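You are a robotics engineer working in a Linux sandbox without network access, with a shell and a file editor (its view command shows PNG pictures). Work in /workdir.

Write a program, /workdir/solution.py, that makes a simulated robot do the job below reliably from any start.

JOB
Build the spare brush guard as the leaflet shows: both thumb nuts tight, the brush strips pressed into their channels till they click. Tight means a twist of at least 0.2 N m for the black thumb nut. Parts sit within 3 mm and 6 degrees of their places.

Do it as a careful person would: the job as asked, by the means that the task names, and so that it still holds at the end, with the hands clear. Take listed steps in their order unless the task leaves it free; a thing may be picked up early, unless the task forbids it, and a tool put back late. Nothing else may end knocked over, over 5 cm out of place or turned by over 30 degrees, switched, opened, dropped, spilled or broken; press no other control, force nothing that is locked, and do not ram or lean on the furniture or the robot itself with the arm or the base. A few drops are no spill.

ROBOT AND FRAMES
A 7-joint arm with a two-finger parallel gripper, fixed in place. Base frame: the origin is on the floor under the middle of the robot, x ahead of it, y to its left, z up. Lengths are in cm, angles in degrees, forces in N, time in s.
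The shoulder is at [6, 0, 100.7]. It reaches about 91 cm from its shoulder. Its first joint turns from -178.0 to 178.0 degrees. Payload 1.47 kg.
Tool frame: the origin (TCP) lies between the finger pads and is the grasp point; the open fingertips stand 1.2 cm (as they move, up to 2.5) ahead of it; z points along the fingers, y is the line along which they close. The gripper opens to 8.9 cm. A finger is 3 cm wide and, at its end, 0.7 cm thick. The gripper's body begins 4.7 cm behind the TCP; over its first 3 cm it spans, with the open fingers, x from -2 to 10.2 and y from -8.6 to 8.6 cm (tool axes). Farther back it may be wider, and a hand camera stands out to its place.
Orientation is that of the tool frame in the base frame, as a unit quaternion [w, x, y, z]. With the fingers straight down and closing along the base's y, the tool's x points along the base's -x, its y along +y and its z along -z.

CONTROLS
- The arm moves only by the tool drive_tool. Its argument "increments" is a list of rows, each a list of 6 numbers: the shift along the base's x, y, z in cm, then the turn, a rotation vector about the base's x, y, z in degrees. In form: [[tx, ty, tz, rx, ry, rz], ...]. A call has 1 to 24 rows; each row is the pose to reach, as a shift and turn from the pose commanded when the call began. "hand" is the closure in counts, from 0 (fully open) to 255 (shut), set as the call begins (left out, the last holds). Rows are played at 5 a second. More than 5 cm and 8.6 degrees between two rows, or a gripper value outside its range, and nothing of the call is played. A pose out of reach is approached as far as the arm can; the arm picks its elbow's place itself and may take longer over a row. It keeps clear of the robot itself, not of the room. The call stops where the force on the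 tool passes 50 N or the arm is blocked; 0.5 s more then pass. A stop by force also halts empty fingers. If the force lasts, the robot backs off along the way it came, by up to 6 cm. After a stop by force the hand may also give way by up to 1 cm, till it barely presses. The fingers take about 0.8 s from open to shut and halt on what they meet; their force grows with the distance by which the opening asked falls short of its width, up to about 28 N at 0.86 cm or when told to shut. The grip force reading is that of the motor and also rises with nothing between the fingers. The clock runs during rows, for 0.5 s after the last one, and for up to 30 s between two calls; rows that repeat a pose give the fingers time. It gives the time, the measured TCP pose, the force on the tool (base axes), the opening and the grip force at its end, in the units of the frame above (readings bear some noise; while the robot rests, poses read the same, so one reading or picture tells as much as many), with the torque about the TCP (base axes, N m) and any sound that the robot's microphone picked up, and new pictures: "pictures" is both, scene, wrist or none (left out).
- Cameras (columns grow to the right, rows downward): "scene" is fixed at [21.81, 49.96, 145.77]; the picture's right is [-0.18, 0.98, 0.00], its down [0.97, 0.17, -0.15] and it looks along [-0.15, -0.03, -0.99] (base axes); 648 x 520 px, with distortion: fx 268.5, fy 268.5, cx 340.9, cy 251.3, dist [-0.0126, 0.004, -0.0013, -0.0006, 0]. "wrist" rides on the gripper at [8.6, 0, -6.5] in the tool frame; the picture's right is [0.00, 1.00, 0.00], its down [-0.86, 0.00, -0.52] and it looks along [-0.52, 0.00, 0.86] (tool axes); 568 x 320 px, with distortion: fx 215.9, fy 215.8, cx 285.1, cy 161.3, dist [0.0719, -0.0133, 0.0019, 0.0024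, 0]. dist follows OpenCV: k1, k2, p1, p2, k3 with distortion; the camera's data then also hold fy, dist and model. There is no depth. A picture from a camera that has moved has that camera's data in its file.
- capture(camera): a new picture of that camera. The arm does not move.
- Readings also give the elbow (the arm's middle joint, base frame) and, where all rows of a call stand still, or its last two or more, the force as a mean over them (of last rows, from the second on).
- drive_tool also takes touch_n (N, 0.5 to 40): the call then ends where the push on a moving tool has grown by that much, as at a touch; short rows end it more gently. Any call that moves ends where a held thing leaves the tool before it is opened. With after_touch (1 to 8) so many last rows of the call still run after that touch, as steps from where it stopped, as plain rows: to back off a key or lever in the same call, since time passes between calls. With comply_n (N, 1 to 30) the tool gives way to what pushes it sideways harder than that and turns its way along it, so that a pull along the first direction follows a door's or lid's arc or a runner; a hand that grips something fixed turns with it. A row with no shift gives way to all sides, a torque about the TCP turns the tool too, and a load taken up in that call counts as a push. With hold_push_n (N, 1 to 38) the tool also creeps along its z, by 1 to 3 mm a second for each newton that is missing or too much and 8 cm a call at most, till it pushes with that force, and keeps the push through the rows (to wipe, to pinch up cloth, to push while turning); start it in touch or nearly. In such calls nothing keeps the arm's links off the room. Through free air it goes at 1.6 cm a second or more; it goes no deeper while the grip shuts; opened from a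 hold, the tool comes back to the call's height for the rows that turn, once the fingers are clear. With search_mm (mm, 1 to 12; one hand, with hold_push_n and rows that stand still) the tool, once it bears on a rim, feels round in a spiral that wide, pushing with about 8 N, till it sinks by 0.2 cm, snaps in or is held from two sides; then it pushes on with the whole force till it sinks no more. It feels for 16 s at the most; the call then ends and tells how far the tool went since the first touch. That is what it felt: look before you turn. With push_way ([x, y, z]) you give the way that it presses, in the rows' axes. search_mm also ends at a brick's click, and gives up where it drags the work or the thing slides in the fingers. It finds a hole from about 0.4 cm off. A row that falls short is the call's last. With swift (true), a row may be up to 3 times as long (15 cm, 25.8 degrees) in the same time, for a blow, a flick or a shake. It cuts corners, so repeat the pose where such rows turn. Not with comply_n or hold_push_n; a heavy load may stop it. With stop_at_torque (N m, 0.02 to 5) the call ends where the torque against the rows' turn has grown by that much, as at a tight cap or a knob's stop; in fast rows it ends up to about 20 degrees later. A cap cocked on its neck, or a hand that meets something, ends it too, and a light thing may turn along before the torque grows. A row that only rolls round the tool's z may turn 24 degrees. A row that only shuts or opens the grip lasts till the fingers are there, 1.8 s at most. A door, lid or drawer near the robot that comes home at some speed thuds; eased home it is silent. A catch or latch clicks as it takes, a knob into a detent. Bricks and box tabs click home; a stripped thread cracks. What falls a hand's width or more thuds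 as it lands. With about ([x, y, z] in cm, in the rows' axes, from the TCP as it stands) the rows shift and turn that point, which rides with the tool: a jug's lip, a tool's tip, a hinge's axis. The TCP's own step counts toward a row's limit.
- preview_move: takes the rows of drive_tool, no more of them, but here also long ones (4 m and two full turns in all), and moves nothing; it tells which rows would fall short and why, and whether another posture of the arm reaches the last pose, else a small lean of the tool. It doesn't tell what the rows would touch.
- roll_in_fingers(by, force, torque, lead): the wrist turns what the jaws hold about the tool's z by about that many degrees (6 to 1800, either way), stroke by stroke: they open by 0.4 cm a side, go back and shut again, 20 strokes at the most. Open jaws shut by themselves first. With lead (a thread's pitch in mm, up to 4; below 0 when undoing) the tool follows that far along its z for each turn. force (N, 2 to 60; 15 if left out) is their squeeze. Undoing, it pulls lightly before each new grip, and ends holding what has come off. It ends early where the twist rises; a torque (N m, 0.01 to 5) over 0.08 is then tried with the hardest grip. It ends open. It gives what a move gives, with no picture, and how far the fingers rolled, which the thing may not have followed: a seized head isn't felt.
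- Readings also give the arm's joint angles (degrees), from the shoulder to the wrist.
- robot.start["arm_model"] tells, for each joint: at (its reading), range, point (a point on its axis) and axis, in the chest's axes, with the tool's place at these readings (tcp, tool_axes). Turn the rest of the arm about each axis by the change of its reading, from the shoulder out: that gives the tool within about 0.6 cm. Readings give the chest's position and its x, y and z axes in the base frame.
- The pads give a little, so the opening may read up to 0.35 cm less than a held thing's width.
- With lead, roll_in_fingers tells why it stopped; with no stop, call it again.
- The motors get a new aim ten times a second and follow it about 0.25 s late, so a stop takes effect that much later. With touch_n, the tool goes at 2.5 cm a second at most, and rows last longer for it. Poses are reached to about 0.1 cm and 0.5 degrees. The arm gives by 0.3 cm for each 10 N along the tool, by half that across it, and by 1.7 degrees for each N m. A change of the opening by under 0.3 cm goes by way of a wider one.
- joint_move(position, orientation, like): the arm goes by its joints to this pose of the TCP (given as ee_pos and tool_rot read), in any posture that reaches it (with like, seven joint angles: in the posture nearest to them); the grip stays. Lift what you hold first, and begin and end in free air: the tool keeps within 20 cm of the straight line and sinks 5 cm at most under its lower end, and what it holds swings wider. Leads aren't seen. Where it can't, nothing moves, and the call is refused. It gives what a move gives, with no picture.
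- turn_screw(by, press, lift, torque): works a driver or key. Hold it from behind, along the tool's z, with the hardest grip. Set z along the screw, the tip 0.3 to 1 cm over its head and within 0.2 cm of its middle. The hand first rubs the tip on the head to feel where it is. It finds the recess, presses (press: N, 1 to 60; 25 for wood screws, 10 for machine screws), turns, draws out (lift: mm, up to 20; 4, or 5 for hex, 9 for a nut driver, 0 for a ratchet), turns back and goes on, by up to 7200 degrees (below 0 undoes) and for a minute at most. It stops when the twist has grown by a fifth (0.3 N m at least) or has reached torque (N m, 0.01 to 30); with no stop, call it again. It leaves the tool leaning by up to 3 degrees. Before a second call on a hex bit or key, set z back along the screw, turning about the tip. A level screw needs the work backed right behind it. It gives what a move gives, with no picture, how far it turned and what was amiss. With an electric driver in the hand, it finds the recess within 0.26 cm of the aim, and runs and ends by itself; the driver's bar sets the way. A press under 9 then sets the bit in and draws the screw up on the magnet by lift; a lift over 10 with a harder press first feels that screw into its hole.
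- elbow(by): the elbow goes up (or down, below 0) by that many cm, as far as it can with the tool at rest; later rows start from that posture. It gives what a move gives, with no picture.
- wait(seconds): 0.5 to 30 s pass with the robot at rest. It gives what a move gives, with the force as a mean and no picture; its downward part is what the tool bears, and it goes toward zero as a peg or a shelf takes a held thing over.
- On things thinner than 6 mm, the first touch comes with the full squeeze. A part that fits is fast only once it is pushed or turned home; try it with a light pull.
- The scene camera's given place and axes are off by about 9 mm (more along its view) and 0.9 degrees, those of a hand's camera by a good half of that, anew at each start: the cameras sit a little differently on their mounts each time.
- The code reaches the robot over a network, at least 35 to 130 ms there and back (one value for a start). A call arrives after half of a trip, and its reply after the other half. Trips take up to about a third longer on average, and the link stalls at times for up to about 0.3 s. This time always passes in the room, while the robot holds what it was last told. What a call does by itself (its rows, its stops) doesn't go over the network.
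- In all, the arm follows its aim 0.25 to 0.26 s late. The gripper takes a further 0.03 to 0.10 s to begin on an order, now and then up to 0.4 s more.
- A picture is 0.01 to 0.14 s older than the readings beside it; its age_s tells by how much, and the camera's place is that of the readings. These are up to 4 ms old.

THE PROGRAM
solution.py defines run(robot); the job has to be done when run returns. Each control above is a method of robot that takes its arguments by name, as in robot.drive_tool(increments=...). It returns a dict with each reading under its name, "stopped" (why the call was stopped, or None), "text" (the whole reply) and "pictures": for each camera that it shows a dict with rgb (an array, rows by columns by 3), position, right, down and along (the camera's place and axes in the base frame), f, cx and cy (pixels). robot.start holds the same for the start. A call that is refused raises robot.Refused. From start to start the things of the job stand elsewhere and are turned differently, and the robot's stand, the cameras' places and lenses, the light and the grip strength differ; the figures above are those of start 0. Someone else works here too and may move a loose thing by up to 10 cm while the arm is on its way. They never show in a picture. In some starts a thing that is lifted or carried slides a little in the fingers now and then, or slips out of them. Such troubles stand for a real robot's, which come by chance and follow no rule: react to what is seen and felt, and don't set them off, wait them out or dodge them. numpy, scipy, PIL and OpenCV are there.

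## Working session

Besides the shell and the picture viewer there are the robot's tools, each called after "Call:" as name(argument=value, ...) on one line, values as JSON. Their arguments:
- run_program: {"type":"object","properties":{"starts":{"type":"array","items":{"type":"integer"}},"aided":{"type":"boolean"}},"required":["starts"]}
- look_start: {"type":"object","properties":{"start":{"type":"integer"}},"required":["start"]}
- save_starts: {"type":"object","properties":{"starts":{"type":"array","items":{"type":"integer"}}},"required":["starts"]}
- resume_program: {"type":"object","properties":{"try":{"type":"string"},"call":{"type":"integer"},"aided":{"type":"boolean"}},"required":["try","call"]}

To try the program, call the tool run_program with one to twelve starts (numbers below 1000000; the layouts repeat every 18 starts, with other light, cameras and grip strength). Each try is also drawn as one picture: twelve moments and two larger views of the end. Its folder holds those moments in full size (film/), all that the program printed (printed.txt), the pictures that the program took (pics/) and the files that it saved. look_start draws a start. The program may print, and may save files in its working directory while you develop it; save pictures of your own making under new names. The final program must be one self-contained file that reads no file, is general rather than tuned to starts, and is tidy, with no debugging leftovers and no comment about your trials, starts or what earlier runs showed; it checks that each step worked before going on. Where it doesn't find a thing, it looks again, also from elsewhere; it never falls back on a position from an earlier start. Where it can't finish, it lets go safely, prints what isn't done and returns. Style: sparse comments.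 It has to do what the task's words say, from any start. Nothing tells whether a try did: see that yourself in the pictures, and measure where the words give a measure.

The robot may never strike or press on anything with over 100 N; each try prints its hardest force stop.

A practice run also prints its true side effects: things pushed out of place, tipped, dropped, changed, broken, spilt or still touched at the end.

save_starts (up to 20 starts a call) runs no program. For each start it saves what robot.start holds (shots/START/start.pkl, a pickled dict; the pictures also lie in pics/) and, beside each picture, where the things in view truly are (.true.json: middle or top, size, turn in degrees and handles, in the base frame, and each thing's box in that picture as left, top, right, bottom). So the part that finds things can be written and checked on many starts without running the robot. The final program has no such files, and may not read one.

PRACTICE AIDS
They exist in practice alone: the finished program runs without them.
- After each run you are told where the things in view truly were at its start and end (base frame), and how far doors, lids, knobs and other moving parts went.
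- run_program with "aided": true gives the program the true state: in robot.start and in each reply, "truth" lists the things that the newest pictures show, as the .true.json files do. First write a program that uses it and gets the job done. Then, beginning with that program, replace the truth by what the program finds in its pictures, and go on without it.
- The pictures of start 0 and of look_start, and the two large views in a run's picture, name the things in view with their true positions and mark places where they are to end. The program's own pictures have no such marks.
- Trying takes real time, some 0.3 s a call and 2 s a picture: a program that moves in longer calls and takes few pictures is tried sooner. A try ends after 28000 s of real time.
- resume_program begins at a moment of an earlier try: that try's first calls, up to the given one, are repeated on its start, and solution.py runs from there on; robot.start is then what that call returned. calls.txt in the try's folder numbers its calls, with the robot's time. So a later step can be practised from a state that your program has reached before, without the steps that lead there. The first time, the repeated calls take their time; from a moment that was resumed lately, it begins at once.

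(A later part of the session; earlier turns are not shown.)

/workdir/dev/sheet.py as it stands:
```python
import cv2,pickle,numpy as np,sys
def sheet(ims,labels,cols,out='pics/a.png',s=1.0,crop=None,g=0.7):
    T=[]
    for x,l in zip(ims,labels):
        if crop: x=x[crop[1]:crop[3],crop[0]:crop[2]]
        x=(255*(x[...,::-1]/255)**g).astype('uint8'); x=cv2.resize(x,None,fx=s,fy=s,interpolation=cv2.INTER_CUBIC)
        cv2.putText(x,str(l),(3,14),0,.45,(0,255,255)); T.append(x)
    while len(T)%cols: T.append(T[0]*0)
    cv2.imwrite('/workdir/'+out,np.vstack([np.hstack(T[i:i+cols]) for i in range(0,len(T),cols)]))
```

Call:
run_program(starts=[0,2,6,11,12,13], aided=true)

```text
start 0: the program ran to its end; ended at 83 s after 56 calls; force stops 0; side effects: none; picture: runs/012_start0/film.png
truly, at the start (base frame, cm): guard foot plate middle [32.1, 41.3, 76.6], turned 9.0 degrees; catch pan middle [9.4, 49.8, 74.8], turned -11.0 degrees; spacer sleeve middle [63.1, 31.5, 75.0], turned -137.0 degrees; spacer sleeve middle [55.4, 9.8, 75.0], turned 133.0 degrees; spacer sleeve middle [62.2, 27.9, 74.9], turned 139.0 degrees; spacer sleeve middle [51.6, 11.5, 75.6], turned -25.0 degrees; brush carrier middle [18.2, 60.3, 74.7], turned -43.0 degrees; black thumb nut middle [32.7, 19.6, 74.8], turned -78.0 degrees; black thumb nut middle [43.2, 27.7, 75.4], turned -121.0 degrees; long brush strip middle [51.0, 32.5, 77.9], turned -133.0 degrees; short brush strip middle [46.3, 29.6, 77.9], turned -43.0 degrees; short brush strip middle [54.3, 22.1, 77.9], turned -43.0 degrees
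truly, at the end (base frame, cm): guard foot plate middle [32.1, 41.3, 76.6], turned 9.0 degrees; catch pan middle [9.4, 49.8, 74.8], turned -11.0 degrees; spacer sleeve middle [63.1, 31.5, 75.0], turned -137.0 degrees; spacer sleeve middle [55.4, 9.8, 75.0], turned 133.0 degrees; spacer sleeve middle [62.2, 27.9, 74.9], turned 139.0 degrees; spacer sleeve middle [51.6, 11.5, 75.6], turned -25.0 degrees; brush carrier middle [18.2, 60.3, 74.7], turned -43.0 degrees; black thumb nut middle [32.7, 19.6, 74.8], turned -78.0 degrees; black thumb nut middle [43.2, 27.7, 75.4], turned -121.0 degrees; long brush strip middle [51.0, 32.5, 77.9], turned -133.0 degrees; short brush strip middle [46.3, 29.6, 77.9], turned -43.0 degrees; short brush strip middle [54.3, 22.1, 77.9], turned -43.0 degrees; guard leaflet middle [49.2, 54.3, 88.7], turned -44.0 degrees
truly, parts that move: sample box left back ear turns from 90 (shut) to 0 (open) degrees: 0 at the start, 0 to 0 on the way, 0 at the end; sample box left lid wing turns from 90 (shut) to 0 (open) degrees: 0 at the start, 0 to 0 on the way, 0 at the end
time 82.9 max j3 7.5
real 53 cpu 2 calls 57

start 2: the program ran to its end; ended at 76 s after 50 calls; force stops 0; side effects: none; picture: runs/012_start2/film.png
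truly, at the start (base frame, cm): guard foot plate middle [32.4, 52.3, 76.6], turned -45.0 degrees; catch pan middle [2.3, 63.7, 74.8], turned 140.0 degrees; spacer sleeve middle [13.7, 52.6, 75.0], turned 89.0 degrees; spacer sleeve middle [42.4, 39.7, 75.6], turned 36.0 degrees; spacer sleeve middle [46.6, 49.3, 75.0], turned -116.0 degrees; spacer sleeve middle [62.1, 32.9, 75.6], turned 166.0 degrees; brush carrier middle [16.2, 68.6, 74.7], turned 124.0 degrees; black thumb nut middle [23.0, 45.5, 74.8], turned -101.0 degrees; black thumb nut middle [29.8, 41.0, 74.8], turned 160.0 degrees; long brush strip middle [50.4, 38.9, 77.9], turned -128.0 degrees; short brush strip middle [45.9, 35.6, 77.9], turned -38.0 degrees; short brush strip middle [54.6, 28.9, 77.9], turned -38.0 degrees; connector middle [58.3, -3.2, 74.8], turned -57.0 degrees; moulded knob middle [66.5, 4.3, 74.8], turned -5.0 degrees; brush board middle [48.8, 30.3, 74.6], turned -38.0 degrees; sample box left front ear middle [62.8, -14.0, 74.1], turned to -0.0 degrees (shut 90.0, open 0.0)
truly, at the end (base frame, cm): guard foot plate middle [32.4, 52.3, 76.6], turned -45.0 degrees; catch pan middle [2.3, 63.7, 74.8], turned 140.0 degrees; spacer sleeve middle [13.7, 52.6, 75.0], turned 89.0 degrees; spacer sleeve middle [42.4, 39.7, 75.6], turned 36.0 degrees; spacer sleeve middle [46.6, 49.3, 75.0], turned -116.0 degrees; spacer sleeve middle [62.1, 32.9, 75.6], turned 166.0 degrees; brush carrier middle [16.2, 68.6, 74.7], turned 124.0 degrees; black thumb nut middle [23.0, 45.5, 74.8], turned -101.0 degrees; black thumb nut middle [29.8, 41.0, 74.8], turned 160.0 degrees; long brush strip middle [50.4, 38.9, 77.9], turned -128.0 degrees; short brush strip middle [45.9, 35.6, 77.9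], turned -38.0 degrees; short brush strip middle [54.6, 28.9, 77.9], turned -38.0 degrees; guard leaflet middle [46.6, 63.5, 88.7], turned -46.0 degrees
truly, parts that move: sample box left front ear turns from 90 (shut) to 0 (open) degrees: -0 at the start, -0 to -0 on the way, -0 at the end; sample box left side turns from 90 (shut) to 0 (open) degrees: 0 at the start, 0 to 0 on the way, 0 at the end; sample box left lid wing turns from 90 (shut) to 0 (open) degrees: 0 at the start, 0 to 0 on the way, 0 at the end
time 75.5 max j3 60.5
real 46 cpu 2 calls 51

start 6: the program ran to its end; ended at 80 s after 51 calls; force stops 0; side effects: none; picture: runs/012_start6/film.png
truly, at the start (base frame, cm): guard foot plate middle [33.8, 35.7, 76.6], turned 61.0 degrees; catch pan middle [12.2, 36.8, 74.8], turned 141.0 degrees; spacer sleeve middle [52.6, -2.1, 75.0], turned -75.0 degrees; spacer sleeve middle [42.4, 27.1, 75.0], turned -130.0 degrees; spacer sleeve middle [63.6, 16.6, 75.0], turned -90.0 degrees; spacer sleeve middle [19.7, 30.1, 75.0], turned -91.0 degrees; brush carrier middle [15.9, 52.7, 74.7], turned 119.0 degrees; black thumb nut middle [31.5, 13.5, 75.3], turned -134.0 degrees; black thumb nut middle [72.5, 16.9, 74.8], turned 1.0 degrees; long brush strip middle [50.7, 20.6, 77.9], turned -135.0 degrees; short brush strip middle [46.0, 17.9, 77.9], turned -45.0 degrees; short brush strip middle [53.8, 10.2, 77.9], turned -45.0 degrees; brush board middle [48.1, 12.2, 74.6], turned -45.0 degrees; moulded knob middle [70.0, -13.4, 74.8], turned -5.0 degrees; connector middle [61.9, -20.8, 74.8], turned -57.0 degrees
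truly, at the end (base frame, cm): guard foot plate middle [33.8, 35.7, 76.6], turned 61.0 degrees; catch pan middle [12.2, 36.8, 74.8], turned 141.0 degrees; spacer sleeve middle [52.6, -2.1, 75.0], turned -75.0 degrees; spacer sleeve middle [42.4, 27.1, 75.0], turned -130.0 degrees; spacer sleeve middle [63.6, 16.6, 75.0], turned -90.0 degrees; spacer sleeve middle [19.7, 30.1, 75.0], turned -91.0 degrees; brush carrier middle [15.9, 52.7, 74.7], turned 119.0 degrees; black thumb nut middle [31.5, 13.5, 75.3], turned -134.0 degrees; black thumb nut middle [72.5, 16.9, 74.8], turned 1.0 degrees; long brush strip middle [50.7, 20.6, 77.9], turned -135.0 degrees; short brush strip middle [46.0, 17.9, 77.9], turned -45.0 degrees; short brush strip middle [53.8, 10.2, 77.9], turned -45.0 degrees; guard leaflet middle [49.4, 46.6, 88.7], turned -45.0 degrees; brush board middle [48.1, 12.2, 74.6], turned -45.0 degrees
truly, parts that move: sample box left lid wing turns from 90 (shut) to 0 (open) degrees: 0 at the start, 0 to 0 on the way, 0 at the end
time 79.5 max j3 68.9
real 51 cpu 2 calls 52

start 11: the program ran to its end; ended at 78 s after 53 calls; force stops 0; side effects: none; picture: runs/012_start11/film.png
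truly, at the start (base frame, cm): guard foot plate middle [42.2, 43.1, 76.6], turned -173.0 degrees; catch pan middle [20.8, 61.5, 74.8], turned 46.0 degrees; spacer sleeve middle [53.2, 52.2, 75.0], turned -152.0 degrees; spacer sleeve middle [50.9, 32.3, 75.0], turned 143.0 degrees; spacer sleeve middle [66.5, 19.1, 75.6], turned -127.0 degrees; spacer sleeve middle [49.3, 22.9, 75.0], turned 60.0 degrees; brush carrier middle [32.3, 65.8, 74.7], turned 124.0 degrees; black thumb nut middle [69.2, 14.1, 74.8], turned 128.0 degrees; black thumb nut middle [64.6, 44.4, 74.8], turned 55.0 degrees; long brush strip middle [66.3, 35.9, 77.9], turned -135.0 degrees; short brush strip middle [61.5, 33.2, 77.9], turned -45.0 degrees; short brush strip middle [69.3, 25.5, 77.9], turned -45.0 degrees; brush board middle [63.6, 27.6, 74.6], turned -45.0 degrees; guard leaflet middle [61.0, 62.9, 88.7], turned -45.0 degrees
truly, at the end (base frame, cm): guard foot plate middle [42.2, 43.1, 76.6], turned -173.0 degrees; catch pan middle [20.8, 61.5, 74.8], turned 46.0 degrees; spacer sleeve middle [66.5, 19.1, 75.6], turned -127.0 degrees; brush carrier middle [32.3, 65.8, 74.7], turned 124.0 degrees; black thumb nut middle [69.2, 14.1, 74.8], turned 128.0 degrees; long brush strip middle [66.3, 35.9, 77.9], turned -135.0 degrees; short brush strip middle [61.5, 33.2, 77.9], turned -45.0 degrees; short brush strip middle [69.3, 25.5, 77.9], turned -45.0 degrees; guard leaflet middle [61.0, 62.9, 88.7], turned -45.0 degrees
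truly, parts that move: sample box left side turns from 90 (shut) to 0 (open) degrees: 0 at the start, 0 to 0 on the way, 0 at the end
thumb nut cost inf grip 0 n 0
time 78.3 max j3 25.8
real 49 cpu 2 calls 54

start 12: the program ran to its end; ended at 75 s after 52 calls; force stops 0; side effects: none; picture: runs/012_start12/film.png
truly, at the start (base frame, cm): guard foot plate middle [37.4, 53.3, 76.6], turned -132.0 degrees; catch pan middle [24.9, 59.8, 74.8], turned -105.0 degrees; spacer sleeve middle [64.4, 31.8, 75.6], turned -90.0 degrees; spacer sleeve middle [45.2, 43.8, 75.0], turned -20.0 degrees; spacer sleeve middle [43.5, 26.9, 75.6], turned 80.0 degrees; spacer sleeve middle [45.7, 19.3, 75.0], turned 17.0 degrees; brush carrier middle [17.6, 73.5, 74.7], turned -136.0 degrees; black thumb nut middle [50.7, 51.0, 74.8], turned -58.0 degrees; black thumb nut middle [53.4, 16.3, 75.4], turned 138.0 degrees; long brush strip middle [55.7, 39.5, 77.9], turned -135.0 degrees; short brush strip middle [50.9, 36.8, 77.9], turned -45.0 degrees; short brush strip middle [58.7, 29.0, 77.9], turned -45.0 degrees; brush board middle [53.0, 31.1, 74.6], turned -45.0 degrees
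truly, at the end (base frame, cm): guard foot plate middle [37.4, 53.3, 76.6], turned -132.0 degrees; catch pan middle [24.9, 59.8, 74.8], turned -105.0 degrees; spacer sleeve middle [64.4, 31.8, 75.6], turned -90.0 degrees; spacer sleeve middle [45.2, 43.8, 75.0], turned -20.0 degrees; spacer sleeve middle [43.5, 26.9, 75.6], turned 80.0 degrees; spacer sleeve middle [45.7, 19.3, 75.0], turned 17.0 degrees; brush carrier middle [17.6, 73.5, 74.7], turned -136.0 degrees; black thumb nut middle [50.7, 51.0, 74.8], turned -58.0 degrees; black thumb nut middle [53.4, 16.3, 75.4], turned 138.0 degrees; long brush strip middle [55.7, 39.5, 77.9], turned -135.0 degrees; short brush strip middle [50.9, 36.8, 77.9], turned -45.0 degrees; short brush strip middle [58.7, 29.0, 77.9], turned -45.0 degrees; guard leaflet middle [53.6, 63.2, 88.7], turned -44.0 degrees; brush board middle [53.0, 31.1, 74.6], turned -45.0 degrees
truly, parts that move: sample box left front ear turns from 90 (shut) to 0 (open) degrees: -0 at the start, -0 to -0 on the way, -0 at the end; sample box left side turns from 90 (shut) to 0 (open) degrees: 0 at the start, 0 to 0 on the way, 0 at the end
brush carrier cost inf grip 0 n 0
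time 75.3 max j3 4.8
real 50 cpu 2 calls 53

start 13: the program ran to its end; ended at 85 s after 53 calls; force stops 0; side effects: none; picture: runs/012_start13/film.png
truly, at the start (base frame, cm): guard foot plate middle [32.1, 32.4, 76.6], turned -144.0 degrees; catch pan middle [6.7, 45.9, 74.8], turned 55.0 degrees; spacer sleeve middle [18.6, 34.7, 75.0], turned 170.0 degrees; spacer sleeve middle [14.0, 34.0, 75.0], turned -46.0 degrees; spacer sleeve middle [42.9, 3.7, 75.0], turned 147.0 degrees; spacer sleeve middle [33.8, 12.6, 75.0], turned -151.0 degrees; brush carrier middle [16.7, 54.7, 74.7], turned 136.0 degrees; black thumb nut middle [32.1, 50.4, 74.8], turned -180.0 degrees; black thumb nut middle [36.6, 16.2, 75.4], turned 111.0 degrees; long brush strip middle [50.2, 26.9, 77.9], turned -131.0 degrees; short brush strip middle [45.6, 23.9, 77.9], turned -41.0 degrees; short brush strip middle [53.8, 16.6, 77.9], turned -41.0 degrees; brush board middle [48.1, 18.4, 74.6], turned -41.0 degrees; moulded knob middle [66.5, -9.9, 74.8], turned -5.0 degrees; connector middle [58.3, -17.3, 74.8], turned -57.0 degrees
truly, at the end (base frame, cm): guard foot plate middle [32.1, 32.4, 76.6], turned -144.0 degrees; catch pan middle [6.7, 45.9, 74.8], turned 55.0 degrees; spacer sleeve middle [18.6, 34.7, 75.0], turned 170.0 degrees; spacer sleeve middle [14.0, 34.0, 75.0], turned -46.0 degrees; spacer sleeve middle [42.9, 3.7, 75.0], turned 147.0 degrees; spacer sleeve middle [33.8, 12.6, 75.0], turned -151.0 degrees; brush carrier middle [16.7, 54.7, 74.7], turned 136.0 degrees; black thumb nut middle [32.1, 50.4, 74.8], turned -180.0 degrees; black thumb nut middle [36.6, 16.2, 75.4], turned 111.0 degrees; long brush strip middle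 [50.2, 26.9, 77.9], turned -131.0 degrees; short brush strip middle [45.6, 23.9, 77.9], turned -41.0 degrees; short brush strip middle [53.8, 16.6, 77.9], turned -41.0 degrees; guard leaflet middle [46.0, 50.5, 88.7], turned -45.0 degrees
truly, parts that move: sample box left side turns from 90 (shut) to 0 (open) degrees: 0 at the start, 0 to 0 on the way, 0 at the end
short brush strip cost 9.3 grip 0 n 2
time 85.3 max j3 53.7
real 53 cpu 2 calls 54
```

Call:
run_program(starts=[3,4,5,9,15,17], aided=true)

```text
start 3: the program ran to its end; ended at 81 s after 51 calls; force stops 0; side effects: none; picture: runs/013_start3/film.png
truly, at the start (base frame, cm): guard foot plate middle [27.2, 46.5, 76.6], turned -122.0 degrees; catch pan middle [9.0, 49.9, 74.8], turned -74.0 degrees; spacer sleeve middle [45.6, 16.2, 75.6], turned -142.0 degrees; spacer sleeve middle [38.9, 26.3, 75.6], turned 109.0 degrees; spacer sleeve middle [33.5, 29.5, 75.0], turned -90.0 degrees; spacer sleeve middle [59.1, 33.4, 74.9], turned -49.0 degrees; brush carrier middle [14.2, 63.7, 74.7], turned -40.0 degrees; black thumb nut middle [20.7, 33.5, 74.8], turned 0.0 degrees; black thumb nut middle [43.2, 10.0, 74.8], turned 127.0 degrees; long brush strip middle [52.3, 33.6, 77.9], turned -136.0 degrees; short brush strip middle [47.4, 31.0, 77.9], turned -46.0 degrees; short brush strip middle [55.1, 23.1, 77.9], turned -46.0 degrees; guard leaflet middle [46.4, 56.2, 88.7], turned -47.0 degrees; brush board middle [49.5, 25.3, 74.6], turned -46.0 degrees
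truly, at the end (base frame, cm): guard foot plate middle [27.2, 46.5, 76.6], turned -122.0 degrees; catch pan middle [9.0, 49.9, 74.8], turned -74.0 degrees; spacer sleeve middle [45.6, 16.2, 75.6], turned -142.0 degrees; spacer sleeve middle [38.9, 26.3, 75.6], turned 109.0 degrees; spacer sleeve middle [33.5, 29.5, 75.0], turned -90.0 degrees; spacer sleeve middle [59.1, 33.4, 74.9], turned -49.0 degrees; brush carrier middle [14.2, 63.7, 74.7], turned -40.0 degrees; black thumb nut middle [43.2, 10.0, 74.8], turned 127.0 degrees; long brush strip middle [52.3, 33.6, 77.9], turned -136.0 degrees; short brush strip middle [47.4, 31.0, 77.9], turned -46.0 degrees; short brush strip middle [55.1, 23.1, 77.9], turned -46.0 degrees; guard leaflet middle [46.4, 56.2, 88.7], turned -47.0 degrees
truly, parts that move: sample box left side turns from 90 (shut) to 0 (open) degrees: 0 at the start, 0 to 0 on the way, 0 at the end
spacer sleeve cost 10.4 grip 2 n 1
long brush strip cost inf grip 0 n 0
time 80.8 max j3 5.9
real 56 cpu 1 calls 52

start 4: the program ran to its end; ended at 79 s after 53 calls; force stops 0; side effects: none; picture: runs/013_start4/film.png
truly, at the start (base frame, cm): guard foot plate middle [39.8, 38.1, 76.6], turned -140.0 degrees; catch pan middle [9.7, 52.3, 74.8], turned -57.0 degrees; spacer sleeve middle [21.8, 35.5, 75.0], turned 54.0 degrees; spacer sleeve middle [27.4, 28.3, 75.0], turned -3.0 degrees; spacer sleeve middle [23.0, 41.5, 75.0], turned 112.0 degrees; spacer sleeve middle [54.7, 7.1, 74.9], turned -137.0 degrees; brush carrier middle [23.3, 56.9, 74.7], turned 130.0 degrees; black thumb nut middle [58.0, 30.2, 74.8], turned 118.0 degrees; black thumb nut middle [41.2, 14.6, 75.4], turned -148.0 degrees; long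 brush strip middle [51.9, 28.3, 77.9], turned -133.0 degrees; short brush strip middle [47.2, 25.5, 77.9], turned -43.0 degrees; short brush strip middle [55.2, 17.9, 77.9], turned -43.0 degrees; brush board middle [49.5, 19.9, 74.6], turned -43.0 degrees
truly, at the end (base frame, cm): guard foot plate middle [39.8, 38.1, 76.6], turned -140.0 degrees; catch pan middle [9.7, 52.3, 74.8], turned -57.0 degrees; spacer sleeve middle [21.8, 35.5, 75.0], turned 54.0 degrees; spacer sleeve middle [23.0, 41.5, 75.0], turned 112.0 degrees; spacer sleeve middle [54.7, 7.1, 74.9], turned -137.0 degrees; brush carrier middle [23.3, 56.9, 74.7], turned 130.0 degrees; black thumb nut middle [58.0, 30.2, 74.8], turned 118.0 degrees; black thumb nut middle [41.2, 14.6, 75.4], turned -148.0 degrees; long brush strip middle [51.9, 28.3, 77.9], turned -133.0 degrees; short brush strip middle [47.2, 25.5, 77.9], turned -43.0 degrees; short brush strip middle [55.2, 17.9, 77.9], turned -43.0 degrees; guard leaflet middle [52.1, 51.2, 88.7], turned -46.0 degrees
truly, parts that move: sample box left back ear turns from 90 (shut) to 0 (open) degrees: 0 at the start, 0 to 0 on the way, 0 at the end
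time 79.1 max j3 35.0
real 53 cpu 1 calls 54

start 5: the program ran to its end; ended at 77 s after 51 calls; force stops 0; side effects: none; picture: runs/013_start5/film.png
truly, at the start (base frame, cm): guard foot plate middle [37.9, 55.2, 76.6], turned -63.0 degrees; catch pan middle [23.1, 46.0, 74.8], turned -45.0 degrees; spacer sleeve middle [71.8, 35.9, 75.0], turned -132.0 degrees; spacer sleeve middle [50.5, 48.4, 75.0], turned 112.0 degrees; spacer sleeve middle [47.0, 38.2, 75.0], turned 137.0 degrees; spacer sleeve middle [63.4, 16.1, 75.0], turned -110.0 degrees; brush carrier middle [23.6, 68.3, 74.7], turned 32.0 degrees; black thumb nut middle [37.0, 29.2, 74.8], turned 117.0 degrees; black thumb nut middle [31.0, 42.6, 74.8], turned 46.0 degrees; long brush strip middle [59.2, 35.9, 77.9], turned -135.0 degrees; short brush strip middle [54.4, 33.2, 77.9], turned -45.0 degrees; short brush strip middle [62.2, 25.5, 77.9], turned -45.0 degrees
truly, at the end (base frame, cm): guard foot plate middle [37.9, 55.2, 76.6], turned -63.0 degrees; catch pan middle [23.1, 46.0, 74.8], turned -45.0 degrees; spacer sleeve middle [71.8, 35.9, 75.0], turned -132.0 degrees; spacer sleeve middle [50.5, 48.4, 75.0], turned 112.0 degrees; spacer sleeve middle [47.0, 38.2, 75.0], turned 137.0 degrees; spacer sleeve middle [63.4, 16.1, 75.0], turned -110.0 degrees; brush carrier middle [23.6, 68.3, 74.7], turned 32.0 degrees; black thumb nut middle [37.0, 29.2, 74.8], turned 117.0 degrees; black thumb nut middle [31.0, 42.6, 74.8], turned 46.0 degrees; long brush strip middle [59.2, 35.9, 77.9], turned -135.0 degrees; short brush strip middle [54.4, 33.2, 77.9], turned -45.0 degrees; short brush strip middle [62.2, 25.5, 77.9], turned -45.0 degrees; guard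 leaflet middle [59.1, 57.5, 88.7], turned -44.0 degrees
truly, parts that move: sample box left back ear turns from 90 (shut) to 0 (open) degrees: 0 at the start, 0 to 0 on the way, 0 at the end; sample box left lid wing turns from 90 (shut) to 0 (open) degrees: 0 at the start, 0 to 0 on the way, 0 at the end
time 76.9 max j3 3.3
real 53 cpu 1 calls 52

start 9: the program ran to its end; ended at 73 s after 51 calls; force stops 0; side effects: none; picture: runs/013_start9/film.png
truly, at the start (base frame, cm): guard foot plate middle [45.7, 48.5, 76.6], turned -52.0 degrees; catch pan middle [24.5, 48.9, 74.8], turned 135.0 degrees; spacer sleeve middle [28.8, 39.0, 75.0], turned 166.0 degrees; spacer sleeve middle [38.3, 40.7, 75.0], turned 26.0 degrees; spacer sleeve middle [72.9, 31.5, 75.0], turned 155.0 degrees; spacer sleeve middle [59.3, 15.0, 75.6], turned -9.0 degrees; brush carrier middle [28.3, 65.9, 74.7], turned -47.0 degrees; black thumb nut middle [61.8, 20.1, 75.4], turned -66.0 degrees; black thumb nut middle [38.4, 33.3, 74.8], turned -91.0 degrees; long brush strip middle [59.2, 35.9, 77.9], turned -135.0 degrees; short brush strip middle [54.4, 33.2, 77.9], turned -45.0 degrees; short brush strip middle [62.2, 25.5, 77.9], turned -45.0 degrees; brush board middle [56.6, 27.6, 74.6], turned -45.0 degrees; connector middle [68.9, -6.7, 74.8], turned -57.0 degrees; moulded knob middle [77.1, 0.7, 74.8], turned -5.0 degrees
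truly, at the end (base frame, cm): guard foot plate middle [45.7, 48.5, 76.6], turned -52.0 degrees; catch pan middle [24.5, 48.9, 74.8], turned 135.0 degrees; spacer sleeve middle [28.8, 39.0, 75.0], turned 166.0 degrees; spacer sleeve middle [38.3, 40.7, 75.0], turned 26.0 degrees; spacer sleeve middle [72.9, 31.5, 75.0], turned 155.0 degrees; spacer sleeve middle [59.3, 15.0, 75.6], turned -9.0 degrees; brush carrier middle [28.3, 65.9, 74.7], turned -47.0 degrees; black thumb nut middle [61.8, 20.1, 75.4], turned -66.0 degrees; black thumb nut middle [38.4, 33.3, 74.8], turned -91.0 degrees; long brush strip middle [59.2, 35.9, 77.9], turned -135.0 degrees; short brush strip middle [54.4, 33.2, 77.9], turned -45.0 degrees; short brush strip middle [62.2, 25.5, 77.9], turned -45.0 degrees; guard leaflet middle [49.8, 67.1, 88.7], turned -43.0 degrees
truly, parts that move: sample box left back ear turns from 90 (shut) to 0 (open) degrees: 0 at the start, 0 to 0 on the way, 0 at the end; sample box left lid wing turns from 90 (shut) to 0 (open) degrees: 0 at the start, 0 to 0 on the way, 0 at the end
time 72.9 max j3 59.5
real 52 cpu 1 calls 52

start 15: the program ran to its end; ended at 76 s after 49 calls; force stops 0; side effects: none; picture: runs/013_start15/film.png
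truly, at the start (base frame, cm): guard foot plate middle [45.7, 49.2, 76.6], turned -53.0 degrees; catch pan middle [30.8, 42.8, 74.8], turned -155.0 degrees; spacer sleeve middle [43.3, 22.7, 74.9], turned 133.0 degrees; spacer sleeve middle [60.2, 43.6, 75.0], turned -89.0 degrees; spacer sleeve middle [41.4, 34.4, 75.0], turned -138.0 degrees; spacer sleeve middle [67.3, 34.6, 75.0], turned 133.0 degrees; brush carrier middle [27.2, 62.7, 74.7], turned -55.0 degrees; black thumb nut middle [75.0, 33.5, 74.8], turned -124.0 degrees; black thumb nut middle [35.1, 32.0, 74.8], turned -50.0 degrees; long brush strip middle [59.6, 34.9, 77.9], turned -134.0 degrees; short brush strip middle [54.9, 32.1, 77.9], turned -44.0 degrees; short brush strip middle [62.8, 24.5, 77.9], turned -44.0 degrees; guard leaflet middle [59.1, 58.7, 88.7], turned -46.0 degrees
truly, at the end (base frame, cm): guard foot plate middle [45.7, 49.2, 76.6], turned -53.0 degrees; catch pan middle [30.8, 42.8, 74.8], turned -155.0 degrees; spacer sleeve middle [43.3, 22.7, 74.9], turned 133.0 degrees; spacer sleeve middle [60.2, 43.6, 75.0], turned -89.0 degrees; spacer sleeve middle [41.4, 34.4, 75.0], turned -138.0 degrees; spacer sleeve middle [67.3, 34.6, 75.0], turned 133.0 degrees; brush carrier middle [27.2, 62.7, 74.7], turned -55.0 degrees; black thumb nut middle [75.0, 33.5, 74.8], turned -124.0 degrees; black thumb nut middle [35.1, 32.0, 74.8], turned -50.0 degrees; long brush strip middle [59.6, 34.9, 77.9], turned -134.0 degrees; short brush strip middle [54.9, 32.1, 77.9], turned -44.0 degrees; short brush strip middle [62.8, 24.5, 77.9], turned -44.0 degrees; guard leaflet middle [59.1, 58.7, 88.7], turned -46.0 degrees
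truly, parts that move: sample box left lid wing turns from 90 (shut) to 0 (open) degrees: 0 at the start, 0 to 0 on the way, 0 at the end
long brush strip cost 9.2 grip 0 n 2
spacer sleeve cost 12.1 grip 0 n 2
time 76.3 max j3 4.8
real 54 cpu 1 calls 50

start 17: the program ran to its end; ended at 75 s after 50 calls; force stops 0; side effects: none; picture: runs/013_start17/film.png
truly, at the start (base frame, cm): guard foot plate middle [38.8, 48.4, 76.6], turned -38.0 degrees; catch pan middle [7.2, 59.6, 74.8], turned 100.0 degrees; spacer sleeve middle [55.0, 42.9, 75.0], turned -49.0 degrees; spacer sleeve middle [25.1, 37.4, 75.0], turned -10.0 degrees; spacer sleeve middle [46.1, 27.2, 75.6], turned 34.0 degrees; spacer sleeve middle [36.0, 35.6, 75.0], turned -173.0 degrees; brush carrier middle [23.0, 66.2, 74.7], turned -54.0 degrees; black thumb nut middle [22.7, 49.4, 74.8], turned -55.0 degrees; black thumb nut middle [61.9, 19.6, 74.8], turned -69.0 degrees; long brush strip middle [52.2, 35.9, 77.9], turned -135.0 degrees; short brush strip middle [47.4, 33.2, 77.9], turned -45.0 degrees; short brush strip middle [55.1, 25.5, 77.9], turned -45.0 degrees; guard leaflet middle [48.0, 62.1, 88.7], turned -45.0 degrees; brush board middle [49.5, 27.6, 74.6], turned -45.0 degrees
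truly, at the end (base frame, cm): guard foot plate middle [38.8, 48.4, 76.6], turned -38.0 degrees; catch pan middle [7.2, 59.6, 74.8], turned 100.0 degrees; spacer sleeve middle [55.0, 42.9, 75.0], turned -49.0 degrees; spacer sleeve middle [25.1, 37.4, 75.0], turned -10.0 degrees; spacer sleeve middle [46.1, 27.2, 75.6], turned 34.0 degrees; spacer sleeve middle [36.0, 35.6, 75.0], turned -173.0 degrees; brush carrier middle [23.0, 66.2, 74.7], turned -54.0 degrees; black thumb nut middle [22.7, 49.4, 74.8], turned -55.0 degrees; black thumb nut middle [61.9, 19.6, 74.8], turned -69.0 degrees; long brush strip middle [52.2, 35.9, 77.9], turned -135.0 degrees; short brush strip middle [47.4, 33.2, 77.9], turned -45.0 degrees; short brush strip middle [55.1, 25.5, 77.9], turned -45.0 degrees; guard leaflet middle [48.0, 62.1, 88.7], turned -45.0 degrees
truly, parts that move: sample box left side turns from 90 (shut) to 0 (open) degrees: 0 at the start, 0 to 0 on the way, 0 at the end
spacer sleeve cost inf grip 0 n 0
time 75.0 max j3 6.4
real 51 cpu 1 calls 51
```

```bash
cd /workdir/dev; python -c "
from sheet import *
A=[];B=[]
for i in (6,):
    L=[o for _,_,o in pickle.load(open(f'../runs/012_start{i}/log.pkl','rb')) if o['pictures']][1:]
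    A+=[o['pictures']['wrist']['rgb'] for o in L]; B+=[f'{i}:{k+1}' for k in range(len(L))]
sheet(A,B,4,s=.8,g=1)
"
```

```text
(no output)
```

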